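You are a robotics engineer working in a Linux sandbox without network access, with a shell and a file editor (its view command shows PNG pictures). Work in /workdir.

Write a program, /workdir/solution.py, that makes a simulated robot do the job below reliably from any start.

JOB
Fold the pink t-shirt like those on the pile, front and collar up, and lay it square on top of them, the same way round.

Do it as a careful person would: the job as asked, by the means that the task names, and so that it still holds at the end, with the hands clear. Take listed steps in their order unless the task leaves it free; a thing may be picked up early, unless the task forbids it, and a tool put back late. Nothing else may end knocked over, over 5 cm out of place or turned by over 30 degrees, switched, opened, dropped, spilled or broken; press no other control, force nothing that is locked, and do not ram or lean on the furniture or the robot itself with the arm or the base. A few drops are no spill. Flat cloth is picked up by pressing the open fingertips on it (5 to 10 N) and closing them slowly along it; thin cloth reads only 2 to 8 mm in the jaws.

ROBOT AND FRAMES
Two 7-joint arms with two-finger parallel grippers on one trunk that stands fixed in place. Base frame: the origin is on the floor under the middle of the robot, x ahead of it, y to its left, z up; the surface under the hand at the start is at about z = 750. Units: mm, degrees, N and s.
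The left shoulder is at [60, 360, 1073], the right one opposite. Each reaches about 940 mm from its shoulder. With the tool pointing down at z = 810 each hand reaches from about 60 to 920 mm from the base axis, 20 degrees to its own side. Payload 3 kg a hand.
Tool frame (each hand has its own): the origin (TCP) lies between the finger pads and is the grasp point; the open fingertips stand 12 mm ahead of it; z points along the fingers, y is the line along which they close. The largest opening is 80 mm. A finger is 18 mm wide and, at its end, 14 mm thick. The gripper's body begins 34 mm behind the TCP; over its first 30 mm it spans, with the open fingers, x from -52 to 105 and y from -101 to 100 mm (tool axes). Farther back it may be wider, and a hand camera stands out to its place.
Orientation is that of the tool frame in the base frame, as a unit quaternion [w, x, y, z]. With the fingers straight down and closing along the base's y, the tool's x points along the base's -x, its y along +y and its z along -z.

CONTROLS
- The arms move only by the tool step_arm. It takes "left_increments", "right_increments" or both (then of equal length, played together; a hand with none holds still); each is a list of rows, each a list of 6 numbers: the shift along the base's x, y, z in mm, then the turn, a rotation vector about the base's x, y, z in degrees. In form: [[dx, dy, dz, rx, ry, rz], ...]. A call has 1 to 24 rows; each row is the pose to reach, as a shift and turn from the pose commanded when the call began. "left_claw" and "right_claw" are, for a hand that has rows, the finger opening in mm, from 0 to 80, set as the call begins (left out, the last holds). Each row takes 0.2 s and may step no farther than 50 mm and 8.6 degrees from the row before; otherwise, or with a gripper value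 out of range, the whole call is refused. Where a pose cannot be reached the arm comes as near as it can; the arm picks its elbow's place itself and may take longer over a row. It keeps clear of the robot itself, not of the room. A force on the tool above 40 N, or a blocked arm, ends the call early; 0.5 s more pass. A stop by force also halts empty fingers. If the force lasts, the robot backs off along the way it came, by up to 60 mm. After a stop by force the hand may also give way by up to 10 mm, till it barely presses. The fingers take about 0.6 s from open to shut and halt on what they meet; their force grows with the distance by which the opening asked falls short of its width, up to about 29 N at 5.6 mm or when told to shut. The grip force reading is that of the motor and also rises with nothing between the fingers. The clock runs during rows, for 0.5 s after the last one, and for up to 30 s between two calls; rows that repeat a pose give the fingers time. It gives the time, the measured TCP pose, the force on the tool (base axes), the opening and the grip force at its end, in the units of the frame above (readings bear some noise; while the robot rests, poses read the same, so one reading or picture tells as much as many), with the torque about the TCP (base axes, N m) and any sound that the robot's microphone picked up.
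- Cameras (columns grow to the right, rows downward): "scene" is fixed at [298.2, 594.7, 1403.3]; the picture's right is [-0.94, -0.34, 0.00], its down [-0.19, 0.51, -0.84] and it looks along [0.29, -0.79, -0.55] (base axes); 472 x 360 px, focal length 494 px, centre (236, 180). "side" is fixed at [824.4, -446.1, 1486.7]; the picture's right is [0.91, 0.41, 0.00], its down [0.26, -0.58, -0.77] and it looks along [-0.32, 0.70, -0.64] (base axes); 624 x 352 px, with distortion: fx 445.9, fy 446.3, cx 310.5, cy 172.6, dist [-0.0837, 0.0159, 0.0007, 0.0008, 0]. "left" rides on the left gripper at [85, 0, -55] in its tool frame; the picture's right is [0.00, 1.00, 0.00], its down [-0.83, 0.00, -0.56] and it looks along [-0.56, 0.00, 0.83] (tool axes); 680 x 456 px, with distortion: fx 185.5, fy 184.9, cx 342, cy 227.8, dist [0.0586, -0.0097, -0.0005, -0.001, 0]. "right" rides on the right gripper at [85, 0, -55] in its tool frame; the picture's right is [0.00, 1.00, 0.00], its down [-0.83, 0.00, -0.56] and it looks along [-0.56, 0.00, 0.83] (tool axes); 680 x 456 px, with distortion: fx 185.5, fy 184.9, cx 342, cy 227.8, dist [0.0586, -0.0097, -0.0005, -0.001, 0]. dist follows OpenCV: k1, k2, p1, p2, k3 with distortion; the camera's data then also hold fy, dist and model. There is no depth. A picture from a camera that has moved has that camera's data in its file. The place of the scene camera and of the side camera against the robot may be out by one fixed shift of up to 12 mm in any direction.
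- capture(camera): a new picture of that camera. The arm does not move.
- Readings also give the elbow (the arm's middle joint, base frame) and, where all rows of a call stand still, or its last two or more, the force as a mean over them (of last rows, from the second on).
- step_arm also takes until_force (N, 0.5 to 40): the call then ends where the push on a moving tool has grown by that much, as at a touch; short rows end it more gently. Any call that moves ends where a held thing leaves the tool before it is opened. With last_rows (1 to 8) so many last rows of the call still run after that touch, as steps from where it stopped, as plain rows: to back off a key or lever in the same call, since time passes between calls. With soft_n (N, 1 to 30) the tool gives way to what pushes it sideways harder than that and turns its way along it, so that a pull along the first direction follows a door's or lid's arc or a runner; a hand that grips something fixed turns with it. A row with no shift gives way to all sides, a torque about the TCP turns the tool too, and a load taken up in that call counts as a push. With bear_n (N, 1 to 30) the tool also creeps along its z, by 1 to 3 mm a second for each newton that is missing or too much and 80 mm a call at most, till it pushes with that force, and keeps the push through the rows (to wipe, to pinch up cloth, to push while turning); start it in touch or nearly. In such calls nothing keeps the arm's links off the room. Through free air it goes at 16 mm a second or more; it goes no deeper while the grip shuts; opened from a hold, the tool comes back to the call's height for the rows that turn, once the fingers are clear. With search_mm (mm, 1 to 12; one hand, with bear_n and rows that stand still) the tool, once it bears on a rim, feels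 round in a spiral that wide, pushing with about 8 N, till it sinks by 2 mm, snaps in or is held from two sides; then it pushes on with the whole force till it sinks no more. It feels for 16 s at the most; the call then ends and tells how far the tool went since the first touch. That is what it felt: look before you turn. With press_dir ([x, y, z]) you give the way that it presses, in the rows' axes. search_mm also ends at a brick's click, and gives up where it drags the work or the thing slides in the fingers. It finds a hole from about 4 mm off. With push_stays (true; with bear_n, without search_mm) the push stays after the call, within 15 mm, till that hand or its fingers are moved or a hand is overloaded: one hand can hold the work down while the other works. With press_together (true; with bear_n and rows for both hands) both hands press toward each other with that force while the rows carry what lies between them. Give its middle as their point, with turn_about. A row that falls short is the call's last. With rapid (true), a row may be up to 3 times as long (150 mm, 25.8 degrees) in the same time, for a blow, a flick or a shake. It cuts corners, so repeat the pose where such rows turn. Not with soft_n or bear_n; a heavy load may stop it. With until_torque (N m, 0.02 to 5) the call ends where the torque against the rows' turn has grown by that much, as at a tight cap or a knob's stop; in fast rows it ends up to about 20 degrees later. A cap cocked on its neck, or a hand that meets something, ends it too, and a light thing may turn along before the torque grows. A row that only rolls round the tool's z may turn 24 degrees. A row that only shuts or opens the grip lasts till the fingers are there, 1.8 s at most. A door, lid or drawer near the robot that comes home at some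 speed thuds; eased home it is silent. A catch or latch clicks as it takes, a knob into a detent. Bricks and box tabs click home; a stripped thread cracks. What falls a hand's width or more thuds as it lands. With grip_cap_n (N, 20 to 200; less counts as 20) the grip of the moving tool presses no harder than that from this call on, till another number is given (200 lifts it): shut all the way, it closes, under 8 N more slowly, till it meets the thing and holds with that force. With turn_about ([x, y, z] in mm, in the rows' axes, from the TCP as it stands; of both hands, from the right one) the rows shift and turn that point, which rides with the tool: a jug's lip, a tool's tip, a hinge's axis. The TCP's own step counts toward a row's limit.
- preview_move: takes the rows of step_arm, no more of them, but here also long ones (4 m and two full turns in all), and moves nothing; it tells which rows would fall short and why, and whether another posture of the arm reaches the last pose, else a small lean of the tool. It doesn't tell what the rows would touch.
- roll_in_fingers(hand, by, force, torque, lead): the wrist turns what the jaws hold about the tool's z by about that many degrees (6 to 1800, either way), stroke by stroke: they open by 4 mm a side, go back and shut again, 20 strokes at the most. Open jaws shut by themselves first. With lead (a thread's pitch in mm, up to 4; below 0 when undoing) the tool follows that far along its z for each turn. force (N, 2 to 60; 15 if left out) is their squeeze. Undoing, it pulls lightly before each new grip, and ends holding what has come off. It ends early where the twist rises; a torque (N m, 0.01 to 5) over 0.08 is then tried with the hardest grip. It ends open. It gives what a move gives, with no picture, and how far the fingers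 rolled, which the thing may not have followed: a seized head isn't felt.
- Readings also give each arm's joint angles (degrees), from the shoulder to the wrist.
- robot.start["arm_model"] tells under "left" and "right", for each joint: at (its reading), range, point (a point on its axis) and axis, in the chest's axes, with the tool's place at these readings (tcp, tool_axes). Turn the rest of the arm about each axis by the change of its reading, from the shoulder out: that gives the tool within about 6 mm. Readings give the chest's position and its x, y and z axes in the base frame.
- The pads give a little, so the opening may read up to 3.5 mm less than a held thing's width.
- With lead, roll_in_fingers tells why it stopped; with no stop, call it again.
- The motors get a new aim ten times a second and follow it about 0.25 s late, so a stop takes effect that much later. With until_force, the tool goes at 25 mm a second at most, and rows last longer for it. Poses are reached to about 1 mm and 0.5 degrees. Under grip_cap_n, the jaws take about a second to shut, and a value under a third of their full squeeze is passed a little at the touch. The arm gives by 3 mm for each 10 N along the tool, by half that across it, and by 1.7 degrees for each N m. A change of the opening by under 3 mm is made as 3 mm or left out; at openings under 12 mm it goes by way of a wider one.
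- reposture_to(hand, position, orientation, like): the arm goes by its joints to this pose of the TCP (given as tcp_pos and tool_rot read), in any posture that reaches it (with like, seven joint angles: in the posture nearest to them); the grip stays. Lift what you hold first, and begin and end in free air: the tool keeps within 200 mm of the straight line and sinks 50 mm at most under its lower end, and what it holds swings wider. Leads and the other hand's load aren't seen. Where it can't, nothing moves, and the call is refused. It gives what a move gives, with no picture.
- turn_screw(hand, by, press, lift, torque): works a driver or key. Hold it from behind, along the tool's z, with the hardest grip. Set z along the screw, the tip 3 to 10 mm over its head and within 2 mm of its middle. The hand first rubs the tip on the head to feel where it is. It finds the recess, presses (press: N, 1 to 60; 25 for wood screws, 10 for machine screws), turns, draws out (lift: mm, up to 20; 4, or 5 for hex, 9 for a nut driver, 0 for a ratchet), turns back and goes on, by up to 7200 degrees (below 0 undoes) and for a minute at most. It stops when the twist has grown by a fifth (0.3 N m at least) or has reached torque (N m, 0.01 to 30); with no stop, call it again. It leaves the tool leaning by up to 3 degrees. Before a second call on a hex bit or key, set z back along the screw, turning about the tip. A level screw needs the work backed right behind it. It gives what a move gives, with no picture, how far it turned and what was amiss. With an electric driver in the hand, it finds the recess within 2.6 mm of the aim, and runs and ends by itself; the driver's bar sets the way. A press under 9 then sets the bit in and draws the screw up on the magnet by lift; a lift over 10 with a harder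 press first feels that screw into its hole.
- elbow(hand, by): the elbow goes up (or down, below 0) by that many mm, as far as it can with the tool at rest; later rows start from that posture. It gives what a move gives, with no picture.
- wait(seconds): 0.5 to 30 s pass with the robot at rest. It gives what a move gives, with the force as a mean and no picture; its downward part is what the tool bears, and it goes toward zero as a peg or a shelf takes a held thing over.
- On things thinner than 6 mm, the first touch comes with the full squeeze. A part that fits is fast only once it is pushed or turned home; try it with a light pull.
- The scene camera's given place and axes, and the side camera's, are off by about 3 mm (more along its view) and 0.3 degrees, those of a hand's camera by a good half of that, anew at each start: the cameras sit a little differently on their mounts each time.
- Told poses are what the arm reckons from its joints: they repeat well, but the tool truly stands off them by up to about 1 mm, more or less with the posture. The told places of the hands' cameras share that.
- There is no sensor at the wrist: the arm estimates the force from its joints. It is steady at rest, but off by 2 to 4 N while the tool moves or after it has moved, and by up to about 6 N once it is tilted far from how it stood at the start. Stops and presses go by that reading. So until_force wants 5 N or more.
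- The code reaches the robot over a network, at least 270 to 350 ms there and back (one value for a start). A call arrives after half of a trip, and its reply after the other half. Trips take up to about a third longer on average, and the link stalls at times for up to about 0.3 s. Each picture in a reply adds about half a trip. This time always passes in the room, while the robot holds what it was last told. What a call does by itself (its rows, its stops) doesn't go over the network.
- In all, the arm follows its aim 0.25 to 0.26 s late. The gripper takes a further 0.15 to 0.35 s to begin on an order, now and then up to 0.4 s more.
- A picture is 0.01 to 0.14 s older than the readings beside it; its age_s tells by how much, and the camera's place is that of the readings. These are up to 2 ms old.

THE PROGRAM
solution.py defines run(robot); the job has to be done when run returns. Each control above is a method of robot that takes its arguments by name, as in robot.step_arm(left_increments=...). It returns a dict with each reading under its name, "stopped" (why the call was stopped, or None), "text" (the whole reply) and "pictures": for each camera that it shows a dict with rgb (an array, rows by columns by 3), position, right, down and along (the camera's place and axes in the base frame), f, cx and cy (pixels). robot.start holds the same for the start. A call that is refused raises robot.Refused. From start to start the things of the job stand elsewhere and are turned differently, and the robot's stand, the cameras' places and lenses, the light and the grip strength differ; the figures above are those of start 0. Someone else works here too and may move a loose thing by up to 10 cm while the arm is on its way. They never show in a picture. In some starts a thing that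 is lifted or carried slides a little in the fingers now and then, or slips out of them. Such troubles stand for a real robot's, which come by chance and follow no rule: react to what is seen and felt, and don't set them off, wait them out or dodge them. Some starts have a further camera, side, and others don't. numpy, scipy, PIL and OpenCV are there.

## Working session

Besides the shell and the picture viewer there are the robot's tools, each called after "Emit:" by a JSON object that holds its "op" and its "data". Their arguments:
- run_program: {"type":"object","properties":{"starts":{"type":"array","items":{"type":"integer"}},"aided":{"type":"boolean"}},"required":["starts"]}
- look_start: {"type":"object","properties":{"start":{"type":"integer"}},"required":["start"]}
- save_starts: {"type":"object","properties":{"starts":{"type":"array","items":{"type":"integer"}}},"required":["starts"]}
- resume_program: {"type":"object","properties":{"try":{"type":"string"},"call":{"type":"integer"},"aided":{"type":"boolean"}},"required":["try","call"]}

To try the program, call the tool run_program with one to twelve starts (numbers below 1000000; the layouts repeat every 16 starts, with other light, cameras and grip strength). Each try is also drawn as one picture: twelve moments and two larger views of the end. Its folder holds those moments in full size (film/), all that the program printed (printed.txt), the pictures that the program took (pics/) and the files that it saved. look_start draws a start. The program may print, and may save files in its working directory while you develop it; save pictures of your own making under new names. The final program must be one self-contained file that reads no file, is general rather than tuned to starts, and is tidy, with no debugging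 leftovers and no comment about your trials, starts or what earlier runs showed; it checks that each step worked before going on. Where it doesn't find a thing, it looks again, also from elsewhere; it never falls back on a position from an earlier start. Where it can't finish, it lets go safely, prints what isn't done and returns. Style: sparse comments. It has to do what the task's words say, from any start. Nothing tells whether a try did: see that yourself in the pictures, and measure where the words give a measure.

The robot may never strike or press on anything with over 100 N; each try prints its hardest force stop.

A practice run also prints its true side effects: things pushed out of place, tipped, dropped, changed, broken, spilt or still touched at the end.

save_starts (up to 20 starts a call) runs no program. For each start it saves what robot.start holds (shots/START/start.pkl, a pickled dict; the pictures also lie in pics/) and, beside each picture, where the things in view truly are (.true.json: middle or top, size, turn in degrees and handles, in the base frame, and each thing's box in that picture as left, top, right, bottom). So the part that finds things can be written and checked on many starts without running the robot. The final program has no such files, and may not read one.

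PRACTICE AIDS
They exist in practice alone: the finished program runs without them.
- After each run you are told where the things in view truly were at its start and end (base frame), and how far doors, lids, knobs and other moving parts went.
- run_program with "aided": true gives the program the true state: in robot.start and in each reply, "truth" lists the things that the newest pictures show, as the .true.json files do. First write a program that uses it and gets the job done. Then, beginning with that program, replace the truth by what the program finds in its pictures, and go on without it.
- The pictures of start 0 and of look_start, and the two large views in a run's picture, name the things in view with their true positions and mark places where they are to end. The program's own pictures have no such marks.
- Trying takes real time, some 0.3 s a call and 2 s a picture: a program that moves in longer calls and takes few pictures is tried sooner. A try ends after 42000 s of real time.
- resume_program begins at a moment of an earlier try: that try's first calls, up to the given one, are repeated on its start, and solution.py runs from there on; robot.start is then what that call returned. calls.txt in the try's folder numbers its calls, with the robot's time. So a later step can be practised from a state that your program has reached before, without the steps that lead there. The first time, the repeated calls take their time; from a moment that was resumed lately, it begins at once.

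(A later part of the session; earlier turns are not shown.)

```bash
cd /workdir && cat build.sh && wc -l src/*.py && cat src/core.py
```

```text
#!/bin/sh
# build.sh [extra files]
cd /workdir; f=""; for x in "$@"; do f="$f src/$x.py"; done
cat src/core.py src/shirt.py src/job.py $f > solution.py
    55 src/base0.py
   401 src/core.py
   338 src/core_v1.py
    70 src/debug.py
    54 src/e1.py
   106 src/e2.py
    42 src/e3.py
    55 src/ghost.py
   493 src/job.py
   426 src/job_013.py
   483 src/job_015.py
   470 src/last_e2_solution.py
    23 src/probe.py
     7 src/real1.py
   222 src/shirt.py
   152 src/shirt_013.py
   208 src/shirt_015.py
    14 src/var1.py
  3619 total
"""Spread a crumpled t-shirt, fold it and stack it on the pile of folded ones."""
import itertools
import re

import cv2
import numpy as np
from scipy import ndimage, optimize, stats
from scipy.spatial.transform import Rotation

LEFT, RIGHT = HANDS = ("left", "right")
OTHER = {LEFT: RIGHT, RIGHT: LEFT}
SIDE = {LEFT: 1.0, RIGHT: -1.0}
SHOULDER = {LEFT: np.array([60.0, 360.0, 1073.0]), RIGHT: np.array([60.0, -360.0, 1073.0])}
TABLE_Z = 750.0
FINGERTIP = 12.0
NEAREST = 290.0
PINCH_REACH, LOW_REACH, HIGH_REACH = 835.0, 865.0, 900.0
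DOWN = np.diag([-1.0, 1.0, -1.0])

SOFTNESS = 14.0

CELL = 2.0
GRID_X = np.arange(100.0, 1250.0, CELL)
GRID_Y = np.arange(-1000.0, 850.0, CELL)


class Trouble(Exception):
    """The job cannot go on."""


class Mishap(Exception):
    """A step failed and can be made good."""


# ---------------------------------------------------------------- geometry

def unit(v):
    v = np.asarray(v, float)
    return v / max(np.linalg.norm(v), 1e-9)


def heading(v):
    return np.degrees(np.arctan2(v[1], v[0]))


def direction(angle):
    return np.array([np.cos(np.radians(angle)), np.sin(np.radians(angle))])


def normal(v):
    return np.array([-v[1], v[0]])


def wrap(angle, period=360.0):
    return (angle + period / 2) % period - period / 2


def turned(points, angle):
    d = direction(angle)
    return np.asarray(points, float) @ np.array([d, normal(d)])


def at(xy, height):
    return np.array([xy[0], xy[1], TABLE_Z + height])


def rotation(vector):
    return Rotation.from_rotvec(vector).as_matrix()


def tool(yaw, tilt=0.0):
    """Fingers down, camera behind them as seen along yaw; tilt swings them ahead."""
    return Rotation.from_euler("ZY", [yaw, -tilt], degrees=True).as_matrix() @ DOWN


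def bearing(hand, xy):
    return heading(np.asarray(xy)[:2] - SHOULDER[hand][:2])


def radius(hand, xy):
    return np.linalg.norm(np.asarray(xy)[..., :2] - SHOULDER[hand][:2], axis=-1)


def slack(hand, pos, rot):
    """How far the wrist is from the limit of the stretched arm."""
    arm = pos - 207.0 * rot[:, 2] - SHOULDER[hand]
    along = arm @ rot[:, 2]
    across = np.linalg.norm(arm - along * rot[:, 2])
    return 719.0 - np.hypot(along, across - 88.0)


def air_pose(hand, xy, height, yaw, tilt=0.0):
    """Fingertips at the given height; leans outward as the reach demands, and rises if the lean needs room."""
    axis = np.append(-normal(direction(bearing(hand, xy))), 0.0)
    for lean in np.arange(0.0, min(75.0, 38.0 + 0.5 * height), 2.0):
        rot = rotation(axis * np.radians(lean)) @ tool(yaw, tilt)
        pos = at(xy, max(height, 2.0 * (lean - 19.0))) - FINGERTIP * rot[:, 2]
        if slack(hand, pos, rot) > 12:
            break
    return pos, rot


def press_pose(hand, xy, height, yaw, tilt=0.0):
    """Level fingertips at the given height; strays from the tilt, then from the yaw, as the reach demands."""
    natural = bearing(hand, xy)
    for swerve in range(0, 91, 10):
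        turn = yaw + np.clip(wrap(natural - yaw, 180.0), -swerve, swerve)
        for slant in sorted(range(-32, 21, 4), key=lambda t: abs(t - tilt)):
            rot = tool(turn, slant)
            pos = at(xy, height + 7.0 * abs(np.sin(np.radians(slant)))) - FINGERTIP * rot[:, 2]
            if slack(hand, pos, rot) > 7:
                return pos, rot
    return air_pose(hand, xy, height, yaw)


def twist(hand, xy, yaw):
    """How far the last joint stands from the middle of its range."""
    return abs(yaw - bearing(hand, xy) + SIDE[hand] * 45.0)


def unwound(hand, pos, rot):
    """The yaw of a pose, counted so that it stays within the last joint's range."""
    middle = bearing(hand, pos) - SIDE[hand] * 45.0
    return middle + wrap(heading(rot[:, 1]) - 90.0 - middle)


def easy_yaw(hand, xy, ridge, swing=0.0, goal=None, facing=None):
    """A yaw that pinches up a ridge of this heading and leaves room for a swing on the way to the goal."""
    def strain(yaw):
        worst = max(twist(hand, xy, yaw), twist(hand, xy if goal is None else goal, yaw + swing))
        liked = bearing(hand, xy) / 2 if facing is None else heading(facing - xy)
        return worst + 5 * max(worst - 140, 0) - (25 if facing is None else 90) * np.cos(np.radians(yaw + swing / 2 - liked))

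    return min(wrap(ridge, 180.0) + np.array([-180.0, 0.0, 180.0]), key=strain)


def reach_margin(hand, xy, limit):
    r = radius(hand, xy)
    return np.minimum(limit - r, r - NEAREST)


def pair_margin(left, right, limit):
    """How well both hands can be at these places at once: their reach, and how far they are from crossing."""
    rays = [(left + right) / 2 - SHOULDER[hand][:2] for hand in HANDS]
    ahead = sum(ray / np.linalg.norm(ray, axis=-1, keepdims=True).clip(min=1) for ray in rays)
    apart = left - right
    abreast = (ahead[..., 0] * apart[..., 1] - ahead[..., 1] * apart[..., 0]) / np.linalg.norm(ahead, axis=-1).clip(min=0.1)
    return np.min([reach_margin(LEFT, left, limit), reach_margin(RIGHT, right, limit), 0.8 * (abreast - 55.0)], axis=0)


# ---------------------------------------------------------------- pictures

def project(pic, points):
    d = points - pic["position"]
    depth = d @ pic["along"]
    ahead = depth > 1.0
    depth = np.where(ahead, depth, 1.0)
    x, y = d @ pic["right"] / depth, d @ pic["down"] / depth
    r2 = x * x + y * y
    if "dist" in pic:
        k1, k2, p1, p2, k3 = pic["dist"]
        gain = 1 + r2 * (k1 + r2 * (k2 + r2 * k3))
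        x, y = (x * gain + 2 * p1 * x * y + p2 * (r2 + 2 * x * x),
                y * gain + p1 * (r2 + 2 * y * y) + 2 * p2 * x * y)
    ahead &= r2 < 5.5
    u = np.where(ahead, pic["cx"] + pic["f"] * x, -99.0)
    v = np.where(ahead, pic["cy"] + pic.get("fy", pic["f"]) * y, -99.0)
    return u.astype(np.float32), v.astype(np.float32)


def cells(xy):
    return (np.asarray(xy, float) - [GRID_X[0], GRID_Y[0]]) / CELL


def places(mask):
    return np.argwhere(mask) * CELL + [GRID_X[0], GRID_Y[0]]


def sample(grid, xy, outside=0.0):
    index = np.moveaxis(cells(xy), -1, 0)
    return ndimage.map_coordinates(grid, index.reshape(2, -1), order=1, cval=outside,
                                   output=float).reshape(index.shape[1:])


def drawn(polygon):
    mask = np.zeros((len(GRID_X), len(GRID_Y)), np.uint8)
    cv2.fillPoly(mask, [np.round(cells(polygon)[:, ::-1] * 16).astype(np.int32)], 1, shift=4)
    return mask > 0


def disc(radius):
    size = 2 * int(round(radius / CELL)) + 1
    return cv2.getStructuringElement(cv2.MORPH_ELLIPSE, (size, size))


def opened(mask, radius):
    return cv2.morphologyEx(mask.astype(np.uint8), cv2.MORPH_OPEN, disc(radius)) > 0


def closed(mask, radius):
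    return cv2.morphologyEx(mask.astype(np.uint8), cv2.MORPH_CLOSE, disc(radius)) > 0


def grown(mask, radius):
    return cv2.dilate(mask.astype(np.uint8), disc(radius)) > 0


def depth_inside(mask):
    """Signed distance to the mask's outline in mm, positive inside."""
    inner = cv2.distanceTransform(mask.astype(np.uint8), cv2.DIST_L2, 5)
    outer = cv2.distanceTransform((~mask).astype(np.uint8), cv2.DIST_L2, 5)
    return np.where(mask, inner - 0.5, 0.5 - outer) * CELL


def biggest(mask, within=None):
    count, labels = cv2.connectedComponents(mask.astype(np.uint8))
    sizes = np.bincount(labels[mask if within is None else mask & within], minlength=count)
    if count < 2 or sizes[1:].max() == 0:
        return np.zeros_like(mask)
    return labels == 1 + np.argmax(sizes[1:])


def outline(mask):
    contours, _ = cv2.findContours(mask.astype(np.uint8), cv2.RETR_EXTERNAL, cv2.CHAIN_APPROX_NONE)
    return max(contours, key=len)[:, 0, ::-1] * CELL + [GRID_X[0], GRID_Y[0]]


def area(mask):
    return mask.sum() * CELL ** 2


class View:
    """A picture of a hand camera, laid onto a level plane and sorted by colour."""

    def __init__(self, pic, height=4.0):
        self.pic = pic
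        step = 4
        x, y = np.meshgrid(GRID_X[0] + CELL * (np.arange(0, len(GRID_X) + step, step) + (step - 1) / 2),
                           GRID_Y[0] + CELL * (np.arange(0, len(GRID_Y) + step, step) + (step - 1) / 2),
                           indexing="ij")
        coarse = project(pic, np.dstack([x, y, np.full(x.shape, TABLE_Z + height)]))
        u, v = (cv2.resize(m, None, fx=step, fy=step)[:len(GRID_X), :len(GRID_Y)] for m in coarse)
        rows, columns = pic["rgb"].shape[:2]
        solid = cv2.erode((coarse[0] > -90).astype(np.uint8), np.ones((3, 3), np.uint8))
        solid = cv2.resize(solid, None, fx=step, fy=step, interpolation=cv2.INTER_NEAREST)
        self.seen = ((u > 1) & (u < columns - 2) & (v > 1) & (v < 0.8 * rows)
                     & (solid[:len(GRID_X), :len(GRID_Y)] > 0))
        smooth = cv2.GaussianBlur(pic["rgb"].astype(np.float32), (0, 0), 0.6)
        self.rgb = cv2.remap(smooth, u, v, cv2.INTER_LINEAR)
        log = np.log(self.rgb + 4.0)
        red, blue = log[..., 0] - log[..., 1], log[..., 2] - log[..., 1]
        woody = self.seen & (red > 0.16) & (red < 0.42) & (blue < -0.24)
        if woody.sum() > 2000:
            red, blue = red + 0.25 - np.median(red[woody]), blue - 0.36 - np.median(blue[woody])
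        self.red, self.blue, self.light = red, blue, log.mean(axis=2)
        self.wood = self.seen & (red > 0.15) & (red < 0.5) & (blue < -0.17)
        self.pink = self.seen & (red > 0.24) & (blue >= -0.17) & (self.rgb[..., 0] > 25)
        self.teal = self.seen & (red < -0.11) & (np.abs(blue) < 0.2) & (self.rgb[..., 1] > 35)


# ---------------------------------------------------------------- arms

class Arms:
    def __init__(self, robot):
        self.robot = robot
        self.last = robot.start
        self.pose = {hand: self.measured(hand) for hand in HANDS}

    def measured(self, hand):
        w, x, y, z = self.last[hand + "_tool_rot"]
        return np.array(self.last[hand + "_tcp_pos"], float), Rotation.from_quat([x, y, z, w]).as_matrix()

    def pos(self, hand):
        return self.pose[hand][0].copy()

    def yaw(self, hand):
        return unwound(hand, *self.pose[hand])

    def gap(self, hand):
        return self.last[hand + "_finger_gap"]

    def force(self, hand):
        return np.array(self.last[hand + "_force"], float)

    def shifted(self, hand, shift):
        return self.pose[hand][0] + shift, self.pose[hand][1]

    def rows(self, legs, stride):
        """A leg is {hand: pose}, with an own stride in mm if paired with one, or a number of rows to wait."""
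        now, rows = dict(self.pose), []
        for leg in legs:
            if isinstance(leg, int):
                rows += [now] * leg
                continue
            leg, step = leg if isinstance(leg, tuple) else (leg, stride)
            goal = {**now, **leg}
            shift = {h: goal[h][0] - now[h][0] for h in HANDS}
            spin = {h: np.radians([0, 0, unwound(h, *goal[h]) - unwound(h, *now[h])]) for h in HANDS}
            tip = {h: Rotation.from_matrix(goal[h][1] @ (rotation(spin[h]) @ now[h][1]).T).as_rotvec() for h in HANDS}
            swing = np.radians(8.2 if stride <= 50 else 20.0)
            count = int(np.ceil(max(max(np.linalg.norm(shift[h]) / step, np.linalg.norm(abs(spin[h]) + abs(tip[h])) / swing, 1)
                                    for h in HANDS)))
            for share in np.arange(1, count + 1) / count:
                rows.append({h: (now[h][0] + share * shift[h], rotation(share * tip[h]) @ rotation(share * spin[h]) @ now[h][1])
                             for h in HANDS})
            now = goal
        return rows

    def increments(self, rows, hands):
        call = {}
        for hand in hands:
            pos, rot = self.pose[hand]
            call[hand + "_increments"] = [
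                [*map(float, row[hand][0] - pos),
                 *map(float, Rotation.from_matrix(row[hand][1] @ rot.T).as_rotvec(degrees=True))]
                for row in rows]
        return call

    def move(self, legs, jaws=None, stride=48.0, **options):
        """Play the legs; returns why the move ended early, or None."""
        jaws = jaws or {}
        hands = set(jaws)
        for leg in legs:
            if not isinstance(leg, int):
                hands |= set(leg[0] if isinstance(leg, tuple) else leg)
        if stride > 50:
            options["rapid"] = True
        rows = self.rows(legs, stride)
        for first in range(0, len(rows), 24):
            part = rows[first:first + 24]
            claws = {hand + "_claw": float(jaws[hand]) for hand in jaws if first == 0}
            self.last = self.robot.step_arm(**self.increments(part, hands), **claws, **options)
            astray = False
            for hand in hands:
                measured = self.measured(hand)
                off = np.linalg.norm(measured[0] - part[-1][hand][0]) > 14
                free = off or self.last["stopped"] or "bear_n" in options
                self.pose[hand] = measured if free else part[-1][hand]
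                astray |= bool(off)
            if self.last["stopped"] or (astray and "bear_n" not in options):
                return self.last["stopped"] or "an arm fell short"
        return None

    def can(self, legs):
        rows = [self.pose]
        for leg in legs:
            rows.append({**rows[-1], **leg})
        reply = self.robot.preview_move(**self.increments(rows[1:], HANDS))
        return all(float(mm) < 7 for mm in re.findall(r"short by ([\d.]+) mm", reply["text"]))

    def untwist(self, hand):
        """Bring an elbow that has swung far out of the arm's plane back up."""
        if abs(self.last[hand + "_joint angles"][2]) < 80:
            return
        pos, rot = self.pose[hand]
        x, y, z, w = Rotation.from_matrix(rot).as_quat()
        like = [-bearing(hand, pos), 10.0, 0.0, 100.0, 0.0, 60.0, self.yaw(hand) - bearing(hand, pos)]
        try:
            self.last = self.robot.reposture_to(hand=hand, position=pos.tolist(), orientation=[w, x, y, z],
                                                like=[float(angle) for angle in like])
            self.pose[hand] = self.measured(hand)
        except self.robot.Refused:
            pass

    def picture(self, camera):
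        return self.robot.capture(camera=camera)["pictures"][camera]


# ---------------------------------------------------------------- table

class Table:
    """Where the table's top is, and how much of it is free."""

    def __init__(self, views):
        wood = np.any([v.wood for v in views], axis=0)
        pink = np.any([v.pink for v in views], axis=0)
        top = biggest(opened(closed(wood, 4), 14))
        if area(top) < 1e5:
            raise Trouble("the table is not in view")
        self.top = drawn(cv2.convexHull(outline(top).astype(np.float32))[:, 0])
        shirt = biggest(opened(pink & ~wood & self.top, 10))
        bare = closed(top | (grown(shirt, 30) & self.top), 10)
        self.free = biggest(opened(bare, 90), shirt if shirt.any() else None)
        self.free = grown(self.free, 45) & bare
        self.room = depth_inside(self.free)

    def best_place(self, margins, angles):
        """The spot and angle with the best soft minimum of margins(place), where place maps a point there."""
        spots = np.stack(np.meshgrid(np.arange(250.0, 950.0, 10.0), np.arange(-600.0, 650.0, 10.0)), -1).reshape(-1, 2)
        spots = spots[sample(self.room, spots, -999) > 0]
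        best = (-np.inf, None, None)
        for angle in angles:
            listed = np.clip(margins(lambda *xy: spots + turned(xy, angle)), -900, 900)
            score = -SOFTNESS * np.log(np.exp(-listed / SOFTNESS).sum(axis=0))
            i = np.argmax(score)
            if score[i] > best[0]:
                best = (score[i], spots[i], angle)
        return best

    def space(self, xy, needed=0.0):
        return sample(self.room, xy, -999) - needed
```

```bash
cd /workdir && cat src/job.py
```

```text
# ---------------------------------------------------------------- job

# A grip: distance from the side edge, distance from the end edge, opening of the jaws.
HEM_HOLD = (13.0, 20.0, 38.0)
HEM_FOLD = (18.0, 14.0, 34.0)
SLEEVE_FOLD = (22.0, 0.0, 38.0)
END_FOLD = (20.0, 21.0, 42.0)
CARRY = (0.0, 10.0, 44.0)
SWEEP = 55.0
BOTH_HANDS, SLEEVE_PATH, LAND, FOLD_SWEEP, HALF_ALONE, PILE_SWEEP, DRAW = False, (20.0, 0.0, 0.5), (20.0, 30.0), 45.0, False, 40.0, 40.0
SLEEVE_TAKEUP, HEM_TAKEUP, HALF_TAKEUP = 10.0, 3.0, 12.0


class Grip:
    def __init__(self, xy, ridge, opening, tilt=0.0):
        self.xy, self.ridge, self.opening, self.tilt = np.asarray(xy, float), ridge, opening, tilt


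def tip_grip(mask, tip):
    points = places(mask)
    near = points[np.linalg.norm(points - tip, axis=1) < 45]
    inward = unit((near if len(near) > 10 else points).mean(axis=0) - tip)
    return Grip(tip + 17.0 * inward, heading(inward), 42.0)


def in_turn(goal, now, far_first):
    """Legs to the goal; of two hands one behind the other, each goes while the other is out of its way."""
    if len(goal) == 2:
        apart = now[LEFT][0] - now[RIGHT][0]
        if abs(apart[0]) > apart[1]:
            return [{h: goal[h]} for h in sorted(HANDS, key=lambda h: now[h][0][0], reverse=far_first)]
    return [goal]


def either_way(first, second, limits):
    """The margin of the better way to share two paths between the hands."""
    return np.maximum(*[np.min([pair_margin(l, r, limit) for l, r, limit in zip(left, right, limits)], axis=0)
                        for left, right in ((first, second), (second, first))])


def alone(hand, start, goal):
    return np.minimum(reach_margin(hand, start, PINCH_REACH), reach_margin(hand, goal, LOW_REACH))


class Job:
    def __init__(self, robot):
        self.arms = Arms(robot)
        self.views = [View(robot.start["pictures"][hand]) for hand in HANDS]
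        self.table = self.pile = None
        self.spot = np.array([550.0, 0.0])
        self.tries = 0
        self.lays = []

    def move(self, *args, **options):
        why = self.arms.move(*args, **options)
        if why:
            raise Mishap(why)

    def holds(self, hand):
        return 0.7 < self.arms.gap(hand) < 28

    def check_hold(self, hands):
        if not all(self.holds(hand) for hand in hands):
            raise Mishap("the cloth slipped out")

    # ---- looking

    def cloth(self, views):
        pink = np.any([v.pink for v in views], axis=0) & ~np.any([v.wood for v in views], axis=0)
        return biggest(closed(opened(pink, 3), 4), grown(self.table.top, 20))

    def look_pose(self, hand, xy, height=400.0):
        out = np.asarray(xy, float) - SHOULDER[hand][:2]
        return air_pose(hand, SHOULDER[hand][:2] + unit(out) * np.clip(np.linalg.norm(out), 430, 740), height, 0.0, -12.0)

    def aside(self, hand, xy):
        return {hand: self.look_pose(hand, xy + [-40, SIDE[hand] * 380])}

    def look(self, centre, before=(), jaws=None):
        self.spot = np.asarray(centre, float)
        goal = {h: self.look_pose(h, self.spot + [15, SIDE[h] * 180]) for h in HANDS}
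        self.move([*before, *in_turn(goal, self.arms.pose, True)], jaws, 130)
        for hand in HANDS:
            self.arms.untwist(hand)
        self.views = [View(self.arms.picture(hand)) for hand in HANDS]
        return self.cloth(self.views)

    def release(self, hands, sweep):
        """Legs that open the fingers, stroke the pinched edge flat on the way to the sweep's poses, and rise."""
        ends = sweep or {h: self.arms.pose[h] for h in hands}
        return [1, *[(sweep, 20)] * bool(sweep), ({h: (pos + [0, 0, 70], rot) for h, (pos, rot) in ends.items()}, 35)]

    def let_go(self, centre, hands=HANDS, opening=46, sweep=None):
        return self.look(centre, self.release(hands, sweep), dict.fromkeys(hands, opening))

    def survey(self):
        views = list(self.views)
        self.table = Table(views)
        mask = self.cloth(views)
        self.look(places(mask if area(mask) > 5000 else self.table.free).mean(axis=0))
        self.table = Table(views + self.views)
        return self.cloth(self.views)

    def front_up(self, mask):
        prints = np.any([v.seen & (v.red > 0.85) for v in self.views], axis=0)
        return area(opened(closed(prints & mask, 6), 6)) > 1300

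    def find_pile(self, near=None):
        if near is None:
            teal = biggest(opened(np.any([v.teal for v in self.views], axis=0) & grown(self.table.top, 60), 10))
            near = places(teal).mean(axis=0) if teal.any() else self.spot + [0, -400]
        hand = min(HANDS, key=lambda h: radius(h, near))
        self.move([{hand: self.look_pose(hand, near + [40, 0], 330)}], stride=130)
        self.pile = Pile(View(self.arms.picture(hand), Pile.HEIGHT))

    # ---- pinching

    def press(self, grips, yaws, top, others=None):
        def leg(height):
            return {h: press_pose(h, g.xy, height, yaws[h], g.tilt) for h, g in grips.items()}

        down = leg(top - 2.5)
        above = [{h: (pos + [0, 0, rise], rot) for h, (pos, rot) in down.items()} for rise in (100, 30, 10)]
        why = self.arms.move([*in_turn({**above[0], **(others or {})}, {**down, **(others or {})}, False),
                              (above[1], 72), (above[2], 21), (down, 7)], {h: g.opening for h, g in grips.items()}, 130)
        if why and any(np.linalg.norm(self.arms.pos(h) - down[h][0]) > 12 for h in grips):
            raise Mishap(why)
        for step in (2.0, 2.5, 3.0, 3.5, 4.0, 4.0, 4.0):
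            push = {h: self.arms.force(h)[2] for h in grips}
            rise = {h: -step if f < 3.0 else (f - 8) / 7 if f > 14 else 0.0 for h, f in push.items()}
            if not any(rise.values()):
                break
            self.arms.move([{h: self.arms.shifted(h, [0, 0, rise[h]]) for h in grips}])

    def pinch(self, grips, yaws=None, top=3.0, others=None, inward=None):
        yaws = yaws or {h: easy_yaw(h, g.xy, g.ridge) for h, g in grips.items()}
        for _ in range(2):
            self.press(grips, yaws, top, others)
            if self.arms.move([1], dict.fromkeys(grips, 0)):
                self.move([1], dict.fromkeys(grips, 0))
            grips = {h: Grip(g.xy + (0 if inward is None else 7 * inward), g.ridge, g.opening + 8, g.tilt)
                     for h, g in grips.items() if not self.holds(h)}
            if not grips:
                return
        raise Mishap("the fingers closed on nothing")

    def push(self, edge, inward, travel, height, opening):
        """Shove an edge inward with the sides of the open fingers; leaves the hand above it."""
        hand = min(HANDS, key=lambda h: abs(radius(h, edge) - 560))
        yaw = unwound(hand, edge, tool(heading(inward)))
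        if twist(hand, edge, yaw) > 140:
            yaw = easy_yaw(hand, edge, heading(inward))
        legs = [({hand: press_pose(hand, edge + (ahead - 9) * inward, height + rise, yaw)}, stride) for ahead, rise, stride in
                ((-16, 90, 130), (-16, 0, 32), (travel, 0, 9), (travel - 12, 3, 14), (travel - 14, 80, 45))]
        self.move([({**legs[0][0], **self.aside(OTHER[hand], edge)}, 130), *legs[1:]], {hand: opening}, 130)
        return hand

    # ---- spreading

    def pick_up(self, mask):
        hand = min(HANDS, key=lambda h: radius(h, places(mask).mean(axis=0)))
        depth = np.minimum(depth_inside(mask), self.table.room + 15)
        points = places(depth > min(35.0, 0.7 * depth.max()))
        scores = points @ direction(SIDE[hand] * 90 + 70 * self.tries) + 4 * reach_margin(hand, points, 790).clip(max=0)
        self.tries += 1
        grip = Grip(points[np.argmax(scores)], 0.0, 50.0)
        self.pinch({hand: grip}, top=15.0 if area(mask) < 5e4 else 7.0, others=self.aside(OTHER[hand], grip.xy))
        return hand

    def take_lowest_point(self, holder):
        """Hang the shirt from one hand, trail it out on the table and pinch its end with the other."""
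        taker, arms, space = OTHER[holder], self.arms, self.table.space
        _, spot, angle = self.table.best_place(lambda place: [
            reach_margin(holder, place(0, 0), 860), reach_margin(holder, place(600, 0), LOW_REACH),
            pair_margin(*[place(330, 0), place(600, 0)][::-1 if holder == LEFT else 1], PINCH_REACH),
            reach_margin(taker, place(100, 0), 800), radius(taker, place(100, 0)) - 350, radius(holder, place(600, 0)) - 350,
            space(place(0, 0), 60), space(place(150, 0), 100), space(place(340, 0), 80), space(place(600, 0), -190)],
            SIDE[holder] * 90 + np.arange(-45, 46, 15))
        way, end = direction(angle), spot + 600 * direction(angle)
        yaw = easy_yaw(holder, end, angle, facing=spot)
        rise = {holder: arms.shifted(holder, [0, 0, 110])}
        if arms.pos(taker)[2] < TABLE_Z + 250:
            rise[taker] = arms.shifted(taker, [0, 0, 60])
        trail = [({holder: air_pose(holder, spot + ahead * way, height, yaw)}, 62) for ahead, height in ((60, 495), (300, 395))]
        self.move([int(self.holds(taker)), (rise, 60),
                   {holder: air_pose(holder, spot, 560, yaw), taker: self.look_pose(taker, spot - 320 * way, 380)}, 3, *trail,
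                   ({holder: air_pose(holder, end, 130, yaw),
                     taker: self.look_pose(taker, spot + 170 * way + [30, 0], 290)}, 75)], {taker: 60}, 120)
        self.check_hold([holder])
        self.spot = spot + 300 * way
        mask = self.cloth([View(arms.picture(taker))])
        points = places(mask & (self.table.room > 0))
        if len(points) < 500:
            raise Mishap("the trailing end is not in view")
        reach = points @ way
        ends = [(tip @ way + 0.7 * pointed, tip) for tip, pointed in sharp_corners(mask) if space(tip) > 0]
        ends.append((reach.min() + 100, points[reach < reach.min() + 2].mean(axis=0)))
        grip = tip_grip(mask, min(ends, key=lambda option: option[0])[1])
        if np.linalg.norm(grip.xy - end) < 270:
            grip.ridge, grip.tilt = angle + np.clip(wrap(grip.ridge - angle), -25, 25), 12.0
        self.pinch({taker: grip}, {taker: easy_yaw(taker, grip.xy, grip.ridge, facing=end)}, inward=way)

    def open_out(self, holder, regrips):
        self.lays = []
        for _ in range(regrips):
            self.take_lowest_point(holder)
            holder = OTHER[holder]
        return self.stretch_and_lay()

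    def stretch_and_lay(self):
        """Pull the shirt taut between the hands and draw it out on the table."""
        arms, space = self.arms, self.table.space

        def site(span, depth):
            return self.table.best_place(lambda place: [
                pair_margin(place(0, span / 2), place(0, -span / 2), LOW_REACH),
                pair_margin(place(-depth - 50, span / 2), place(-depth - 50, -span / 2), 930) - 40,
                pair_margin(place(-290, 160), place(-290, -160), PINCH_REACH),
                *[space(place(x, side * y), 12) for x, y in ((0, 250), (-depth, 170)) for side in (1, -1)]],
                range(-50, 51, 10))[1:]

        def abreast(ahead, span, height):
            return {h: air_pose(h, spot + turned((ahead, SIDE[h] * span / 2), angle), height, angle - SIDE[h] * 80)
                    for h in HANDS}

        spot, angle = site(500, 300)
        span = np.clip(np.linalg.norm(arms.pos(LEFT) - arms.pos(RIGHT)) - 20, 225, 420)
        rise = {h: arms.shifted(h, [0, 0, 60]) for h in HANDS}
        self.move([(rise, 60), abreast(-350, span, 390)], stride=85)
        self.check_hold(HANDS)
        arms.move([(abreast(-350, 560, 390), 6)], until_force=5.5)
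        self.check_hold(HANDS)
        span, legs = np.linalg.norm(arms.pos(LEFT) - arms.pos(RIGHT)) - 14, []
        if span < 390:
            span = max(span - 28, 230)
            spot, angle = site(span, 400)
            legs = [abreast(-450, span, 450), 2, abreast(-440, span, 415)]
        self.move([*legs, abreast(-20, span, 50), abreast(0, span - 14, 16)], stride=58)
        return self.let_go(spot + turned((-150 - 40 * bool(legs), 0), angle))

    def folding_margins(self, place):
        margins = [self.table.space(place(*mirrored(point, side)), needed) for side in (1, -1)
                   for point, needed in ((HEM, 5), (CUFF, 0), (SLEEVE, 0), (SHOULDER_SEAM, -10), (COLLAR, -20))]
        for side in (1, -1):
            paths = [place(85, side * 222), place(75, -side * 65)], [place(-190, side * 140), place(-190, -side * 10)]
            if BOTH_HANDS:
                margins.append(either_way(*paths, (PINCH_REACH, LOW_REACH)))
            else:
                margins += [np.maximum(*[alone(hand, *path) for hand in HANDS]) for path in paths]
        return margins + [either_way(*[[place(-180, y), place(170, y)] for y in (66, -66)], (PINCH_REACH - 15, LOW_REACH))]

    def lay_by_hem(self, corners, middle, flip):
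        """Lift the shirt by its hem and draw it out on the table, turning it over once or twice."""
        arms, (from_side, from_end, opening) = self.arms, HEM_HOLD
        across = unit(corners[LEFT] - corners[RIGHT])
        inward = np.sign(normal(across) @ (middle - corners[LEFT])) * normal(across)
        grips = {h: Grip(corners[h] - SIDE[h] * from_side * across + from_end * inward, heading(across), opening) for h in HANDS}
        side = np.sign(normal(inward) @ across) * (-1 if flip else 1)
        half = np.linalg.norm(grips[LEFT].xy - grips[RIGHT].xy) / 2 + 2
        _, centre, angle = self.table.best_place(lambda place: self.folding_margins(place) + [
            pair_margin(place(-180, side * half), place(-180, -side * half), LOW_REACH),
            pair_margin(place(235, side * half), place(235, -side * half), HIGH_REACH) + 15],
            np.arange(-80, 81, 5) + (0 if side > 0 else 180))
        swing = wrap(angle + side * 90 - heading(across))
        yaws = {h: easy_yaw(h, g.xy, g.ridge, swing, centre, grips[OTHER[h]].xy) for h, g in grips.items()}
        self.pinch(grips, yaws, inward=inward)

        def abreast(ahead, height):
            return {h: air_pose(h, centre + turned((-ahead, SIDE[h] * side * half), angle), height, yaws[h] + swing)
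                    for h in HANDS}

        def farthest(places):
            return next((x for x in places if all(slack(h, *p) > 5 for h, p in abreast(x, 410).items())), places[-1])

        start, legs = farthest(range(-275, -150, 10)), [({h: arms.shifted(h, [*(30 * inward), 70]) for h in HANDS}, 45)]
        if not flip:
            back = farthest(range(150, 20, -10))
            legs += [abreast(back, 410), 3, (abreast(back - 10, 375), 52), (abreast(back - 290, 130), 52)]
        self.move([*legs, abreast(start, 410), 3], stride=70)
        self.check_hold(HANDS)
        self.move([abreast(start + 10, 375), abreast(140, 26), (abreast(180, 10), 25)], stride=52)
        self.lays.append("hem")
        return self.let_go(centre, opening=26, sweep=abreast(180 + SWEEP, 8))

    def share(self, points):
        """Two points by the hand that takes each, if both are known and within reach."""
        if any(point is None for point in points):
            return None
        left, right = max((points, points[::-1]), key=lambda pair: pair_margin(*pair, PINCH_REACH + 15))
        if pair_margin(left, right, PINCH_REACH + 15) < -5 or min(self.table.space(left), self.table.space(right)) < -8:
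            return None
        return {LEFT: left, RIGHT: right}

    def spread(self, shirt):
        """One step toward a shirt that lies open and face down."""
        mask = shirt.mask
        if area(mask) < 5.5e4 or len(self.lays) > 5:
            return self.open_out(self.pick_up(mask), 2)
        hem, sleeves = (self.share([shirt.corner(mirrored(point, side)) for side in (1, -1)]) for point in (HEM, SLEEVE))
        if hem and 255 < np.linalg.norm(hem[LEFT] - hem[RIGHT]) < 345:
            return self.lay_by_hem(hem, shirt.edge.mean(axis=0), self.front_up(mask) or area(mask) < 1.1e5)
        if sleeves and self.lays[-1:] != ["sleeves"]:
            return self.lay_by_corners(mask, sleeves, "sleeves")
        pair = self.neighbours(mask)
        if pair and self.lays[-2:] != ["corners"] * 2:
            return self.lay_by_corners(mask, pair, "corners")
        return self.open_out(self.pick_up(mask), 2)

    def lay_by_corners(self, mask, pair, name):
        self.lays.append(name)
        self.pinch({h: tip_grip(mask, pair[h]) for h in HANDS})
        return self.stretch_and_lay()

    def neighbours(self, mask):
        """The sharpest two free corners that are about as far apart as the ends of a hem or a side."""
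        found = sharp_corners(mask)
        rated = [(pointed + 30 * sum(np.linalg.norm(tip - other) < 130 for other, _ in found), tip) for tip, pointed in found]
        pairs = sorted(itertools.combinations(rated, 2), key=lambda pair: pair[0][0] + pair[1][0])
        shared = (self.share([a, b]) for (_, a), (_, b) in pairs if 235 < np.linalg.norm(a - b) < 410)
        return next(filter(None, shared), None)

    def ready(self, trunk):
        patience = len(self.lays) > 4
        if trunk.error > 4.6 + 1.5 * patience or trunk.scale.min() < 0.91 - 0.04 * patience or self.front_up(trunk.mask):
            return False
        if "hem" not in self.lays and min(side * trunk.sleeve_end(side)[1] for side in (1, -1)) < 215:
            return False
        return min(self.folding_margins(trunk.place)) > -35

    # ---- folding

    def fold(self, folds, top, land, arch, centre, bulge=np.zeros(2)):
        """Carry one or two grips over to their goals, and look at the result."""
        plans = []
        for hands in ([HANDS, HANDS[::-1]] if len(folds) == 2 else [[LEFT], [RIGHT]]):
            grips, goals, yaws, paths = {}, {}, {}, {}
            for hand, (grip, goal), (other, _) in zip(hands, folds, folds[::-1]):
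                grips[hand], goals[hand] = grip, goal
                yaws[hand] = easy_yaw(hand, grip.xy, grip.ridge, 0.0, goal, None if other is grip else other.xy)
                yaw = unwound(hand, grip.xy, press_pose(hand, grip.xy, top, yaws[hand], grip.tilt)[1])
                crest = 14 + arch * np.linalg.norm(goal - grip.xy) / 2
                paths[hand] = [air_pose(hand, grip.xy + (goal - grip.xy) * (1 - np.cos(np.pi * s)) / 2 + bulge * np.sin(np.pi * s),
                                        top + s * (land - top) + crest * np.sin(np.pi * s) ** 0.7,
                                        yaw + s * (yaws[hand] - yaw), grip.tilt)
                               for s in np.arange(0.125, 1.01, 0.125).clip(max=0.9999)]
                paths[hand].append(air_pose(hand, goal + FOLD_SWEEP * unit(goal - grip.xy), land + 2, yaws[hand], grip.tilt))
            margin = alone(hand, grip.xy, goal) if other is grip else min(
                pair_margin(grips[LEFT].xy, grips[RIGHT].xy, PINCH_REACH), pair_margin(goals[LEFT], goals[RIGHT], LOW_REACH))
            plans.append((margin, grips, yaws, [{h: paths[h][i] for h in hands} for i in range(9)]))
        _, grips, yaws, legs = max(plans, key=lambda plan: plan[0])
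        idle = {h: self.look_pose(h, centre + [-60, SIDE[h] * 400]) for h in HANDS if h not in grips}
        self.pinch(grips, yaws, top, idle, unit(folds[0][1] - folds[0][0].xy))
        self.move(legs[:-1])
        self.check_hold(grips)
        return self.let_go(centre, list(grips), 26, legs[-1])

    def sleeve_fold(self, trunk, side, crease):
        from_side, _, opening = SLEEVE_FOLD
        along, out = trunk.sleeve_end(side) * [1, side] - [0, from_side]
        takeup = SLEEVE_TAKEUP + 0.15 * np.clip(215 - out, 0, 50)
        return (Grip(trunk.place(along, side * out), trunk.angle, opening),
                trunk.place(along - SLEEVE_PATH[0], side * (2 * (crease + takeup) - out)))

    def hem_fold(self, trunk, side, crease, hem):
        from_side, from_end, opening = HEM_FOLD
        grip = Grip(trunk.hem_corner(side) + turned((from_end, -side * from_side), trunk.angle), trunk.angle, opening)
        return grip, trunk.place(hem[0] + from_end, side * (2 * (crease + HEM_TAKEUP) - side * hem[1] + from_side))

    def fold_side(self, trunk, side, crease, hem, land):
        folds = [self.sleeve_fold(trunk, side, crease)] + [self.hem_fold(trunk, side, crease, hem)] * BOTH_HANDS
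        trunk.see(self.fold(folds, 3.0, land, SLEEVE_PATH[2], trunk.centre, -SLEEVE_PATH[1] * direction(trunk.angle)))
        out = side * trunk.side(side, -160, 50)
        if out > crease + 28:
            trunk.see(self.fold([self.hem_fold(trunk, side, crease, hem)], 3.0, LAND[0], 0.7, trunk.centre))
        elif out > crease + 10:
            self.push(trunk.place(-170, side * out), turned((0, -side), trunk.angle), out - crease + 40, 20.0, 60)
            trunk.see(self.look(trunk.centre))

    def fold_sides(self, trunk):
        first = min((1, -1), key=lambda side: side * trunk.sleeve_end(side)[1])
        hems = {side: (trunk.end(-1, side * 110), side * HEM[1] * trunk.scale[1]) for side in (1, -1)}
        for side, land in zip((first, -first), LAND):
            self.fold_side(trunk, side, (self.pile.width + 10) / 2, hems[side], land)
        return Slab(trunk.mask, trunk.angle)

    def fold_half(self, strip):
        """Fold the hem over toward the collar; the packet's length runs from the crease to the collar."""
        from_side, from_end, opening = END_FOLD
        crease = strip.length / 2 - self.pile.length - 6 - HALF_TAKEUP
        left, right = (strip.side(side, 28 - strip.length / 2) for side in (1, -1))
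        half = (left - right) / 2 - from_side
        folds = []
        for across in [0.0] if HALF_ALONE or half < 48 else [max(half, 58), -max(half, 58)]:
            along = strip.end(-1, (left + right) / 2 + 0.85 * across) + from_end
            grip = Grip(strip.place(along, (left + right) / 2 + across), strip.angle + 90, opening, 16.0 * bool(across))
            folds.append((grip, strip.place(2 * crease - along, across)))
        return Slab(self.fold(folds, 6.0, 36.0, 0.4, strip.place(crease + 100, 0)), strip.angle)

    # ---- stacking

    def stack(self, packet):
        """Lift the packet by its crease and draw it onto the pile, collar first, which turns it face up."""
        arms, pile, (_, from_end, opening) = self.arms, self.pile, CARRY
        ahead, way = direction(packet.angle), direction(pile.angle)
        middle = np.mean([packet.side(side, 35 - packet.length / 2) for side in (1, -1)])
        grip = Grip(packet.place(packet.end(-1) + from_end, middle), packet.angle + 90, opening)
        goal = pile.centre + (20 - packet.length / 2) * way
        hand = min(HANDS, key=lambda h: max(radius(h, goal), radius(h, grip.xy)))

        def strain(plan):
            yaw, swing = plan
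            return abs(swing) / 20 + max(twist(hand, grip.xy, yaw), twist(hand, goal, yaw + swing))

        yaw, swing = min(((wrap(grip.ridge, 180.0) + a, wrap(pile.angle - packet.angle + 180) + b)
                          for a in (-180, 0, 180) for b in (-360, 0, 360)), key=strain)
        self.pinch({hand: grip}, {hand: yaw}, 10.0, self.aside(OTHER[hand], grip.xy), ahead)
        hang = packet.length - 20
        top = Pile.HEIGHT + hang + 20
        start, end = grip.xy + 0.7 * hang * ahead, goal + (hang + DRAW) * way
        self.move([({hand: air_pose(hand, grip.xy + 15 * ahead, 50, yaw)}, 25), ({hand: air_pose(hand, start, top + 20, yaw)}, 45)]
                  + [({hand: air_pose(hand, start + s * (end - start), top + 20, yaw + s * swing)}, 45)
                     for s in np.arange(1, 11) / 10 if s == 1 or abs(swing) > 30] + [3], stride=60)
        self.check_hold([hand])
        self.move([{hand: air_pose(hand, end, top - 10, yaw + swing)},
                   {hand: air_pose(hand, goal + 30 * way, Pile.HEIGHT + 34, yaw + swing)},
                   ({hand: air_pose(hand, goal, Pile.HEIGHT + 20, yaw + swing)}, 15)], stride=36)
        self.check_hold([hand])
        sweep = {hand: air_pose(hand, goal - PILE_SWEEP * way, Pile.HEIGHT + 32, yaw + swing)} if PILE_SWEEP else None
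        return self.inspect(hand, self.release([hand], sweep))

    def inspect(self, hand, before=()):
        self.move([*before, {hand: self.look_pose(hand, self.pile.centre + [60, 0], 330)}], {hand: 44}, 130)
        return Slab(self.cloth([View(self.arms.picture(hand), Pile.HEIGHT + 14)]), self.pile.angle)

    def square_up(self, packet):
        """Push the packet in where it stands out over the pile."""
        way = direction(self.pile.angle)
        for _ in range(3):
            pushes = []
            for along in (packet.length / 2 - 55, 45 - packet.length / 2):
                off = (packet.place(along, 0) - self.pile.centre) @ normal(way)
                side = np.sign(off)
                pushes.append((abs(off), packet.place(along, packet.side(side, along, 30)), -side * normal(way)))
            pushes.append(((self.pile.centre - packet.centre) @ way, packet.place(packet.end(-1, 0, 50), 0), way))
            off, edge, inward = max(pushes, key=lambda push: push[0])
            if off < 5:
                break
            packet = self.inspect(self.push(edge, inward, off + 6, Pile.HEIGHT + 6, 56))
        return packet

    # ---- the whole

    def recover(self, again):
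        arms = self.arms
        holders = [h for h in HANDS if self.holds(h) and arms.pos(h)[2] > TABLE_Z + 100]
        if holders and not again:
            return self.open_out(holders[0], 1)
        return self.let_go(self.spot)

    def work(self):
        mask, mishaps = self.survey(), 0
        self.find_pile()
        for _ in range(20):
            try:
                if mask is None:
                    mask = self.recover(mishaps > 1)
                if area(mask) < 8000:
                    raise Trouble("the shirt is not in view")
                shirt = Shirt(mask)
                trunk, mishaps = Trunk(shirt), 0
                if not self.ready(trunk):
                    mask = self.spread(shirt)
                    continue
                packet = self.fold_half(self.fold_sides(trunk))
                self.find_pile(self.pile.centre)
                self.square_up(self.stack(packet))
                return
            except Mishap as mishap:
                self.note(mishap)
                mask, mishaps = None, mishaps + 1
        raise Trouble("the shirt would not fold")

    def note(self, mishap):
        print("Starting again:", mishap)


def run(robot):
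    try:
        Job(robot).work()
    except Trouble as trouble:
        print("Not done:", trouble)
```

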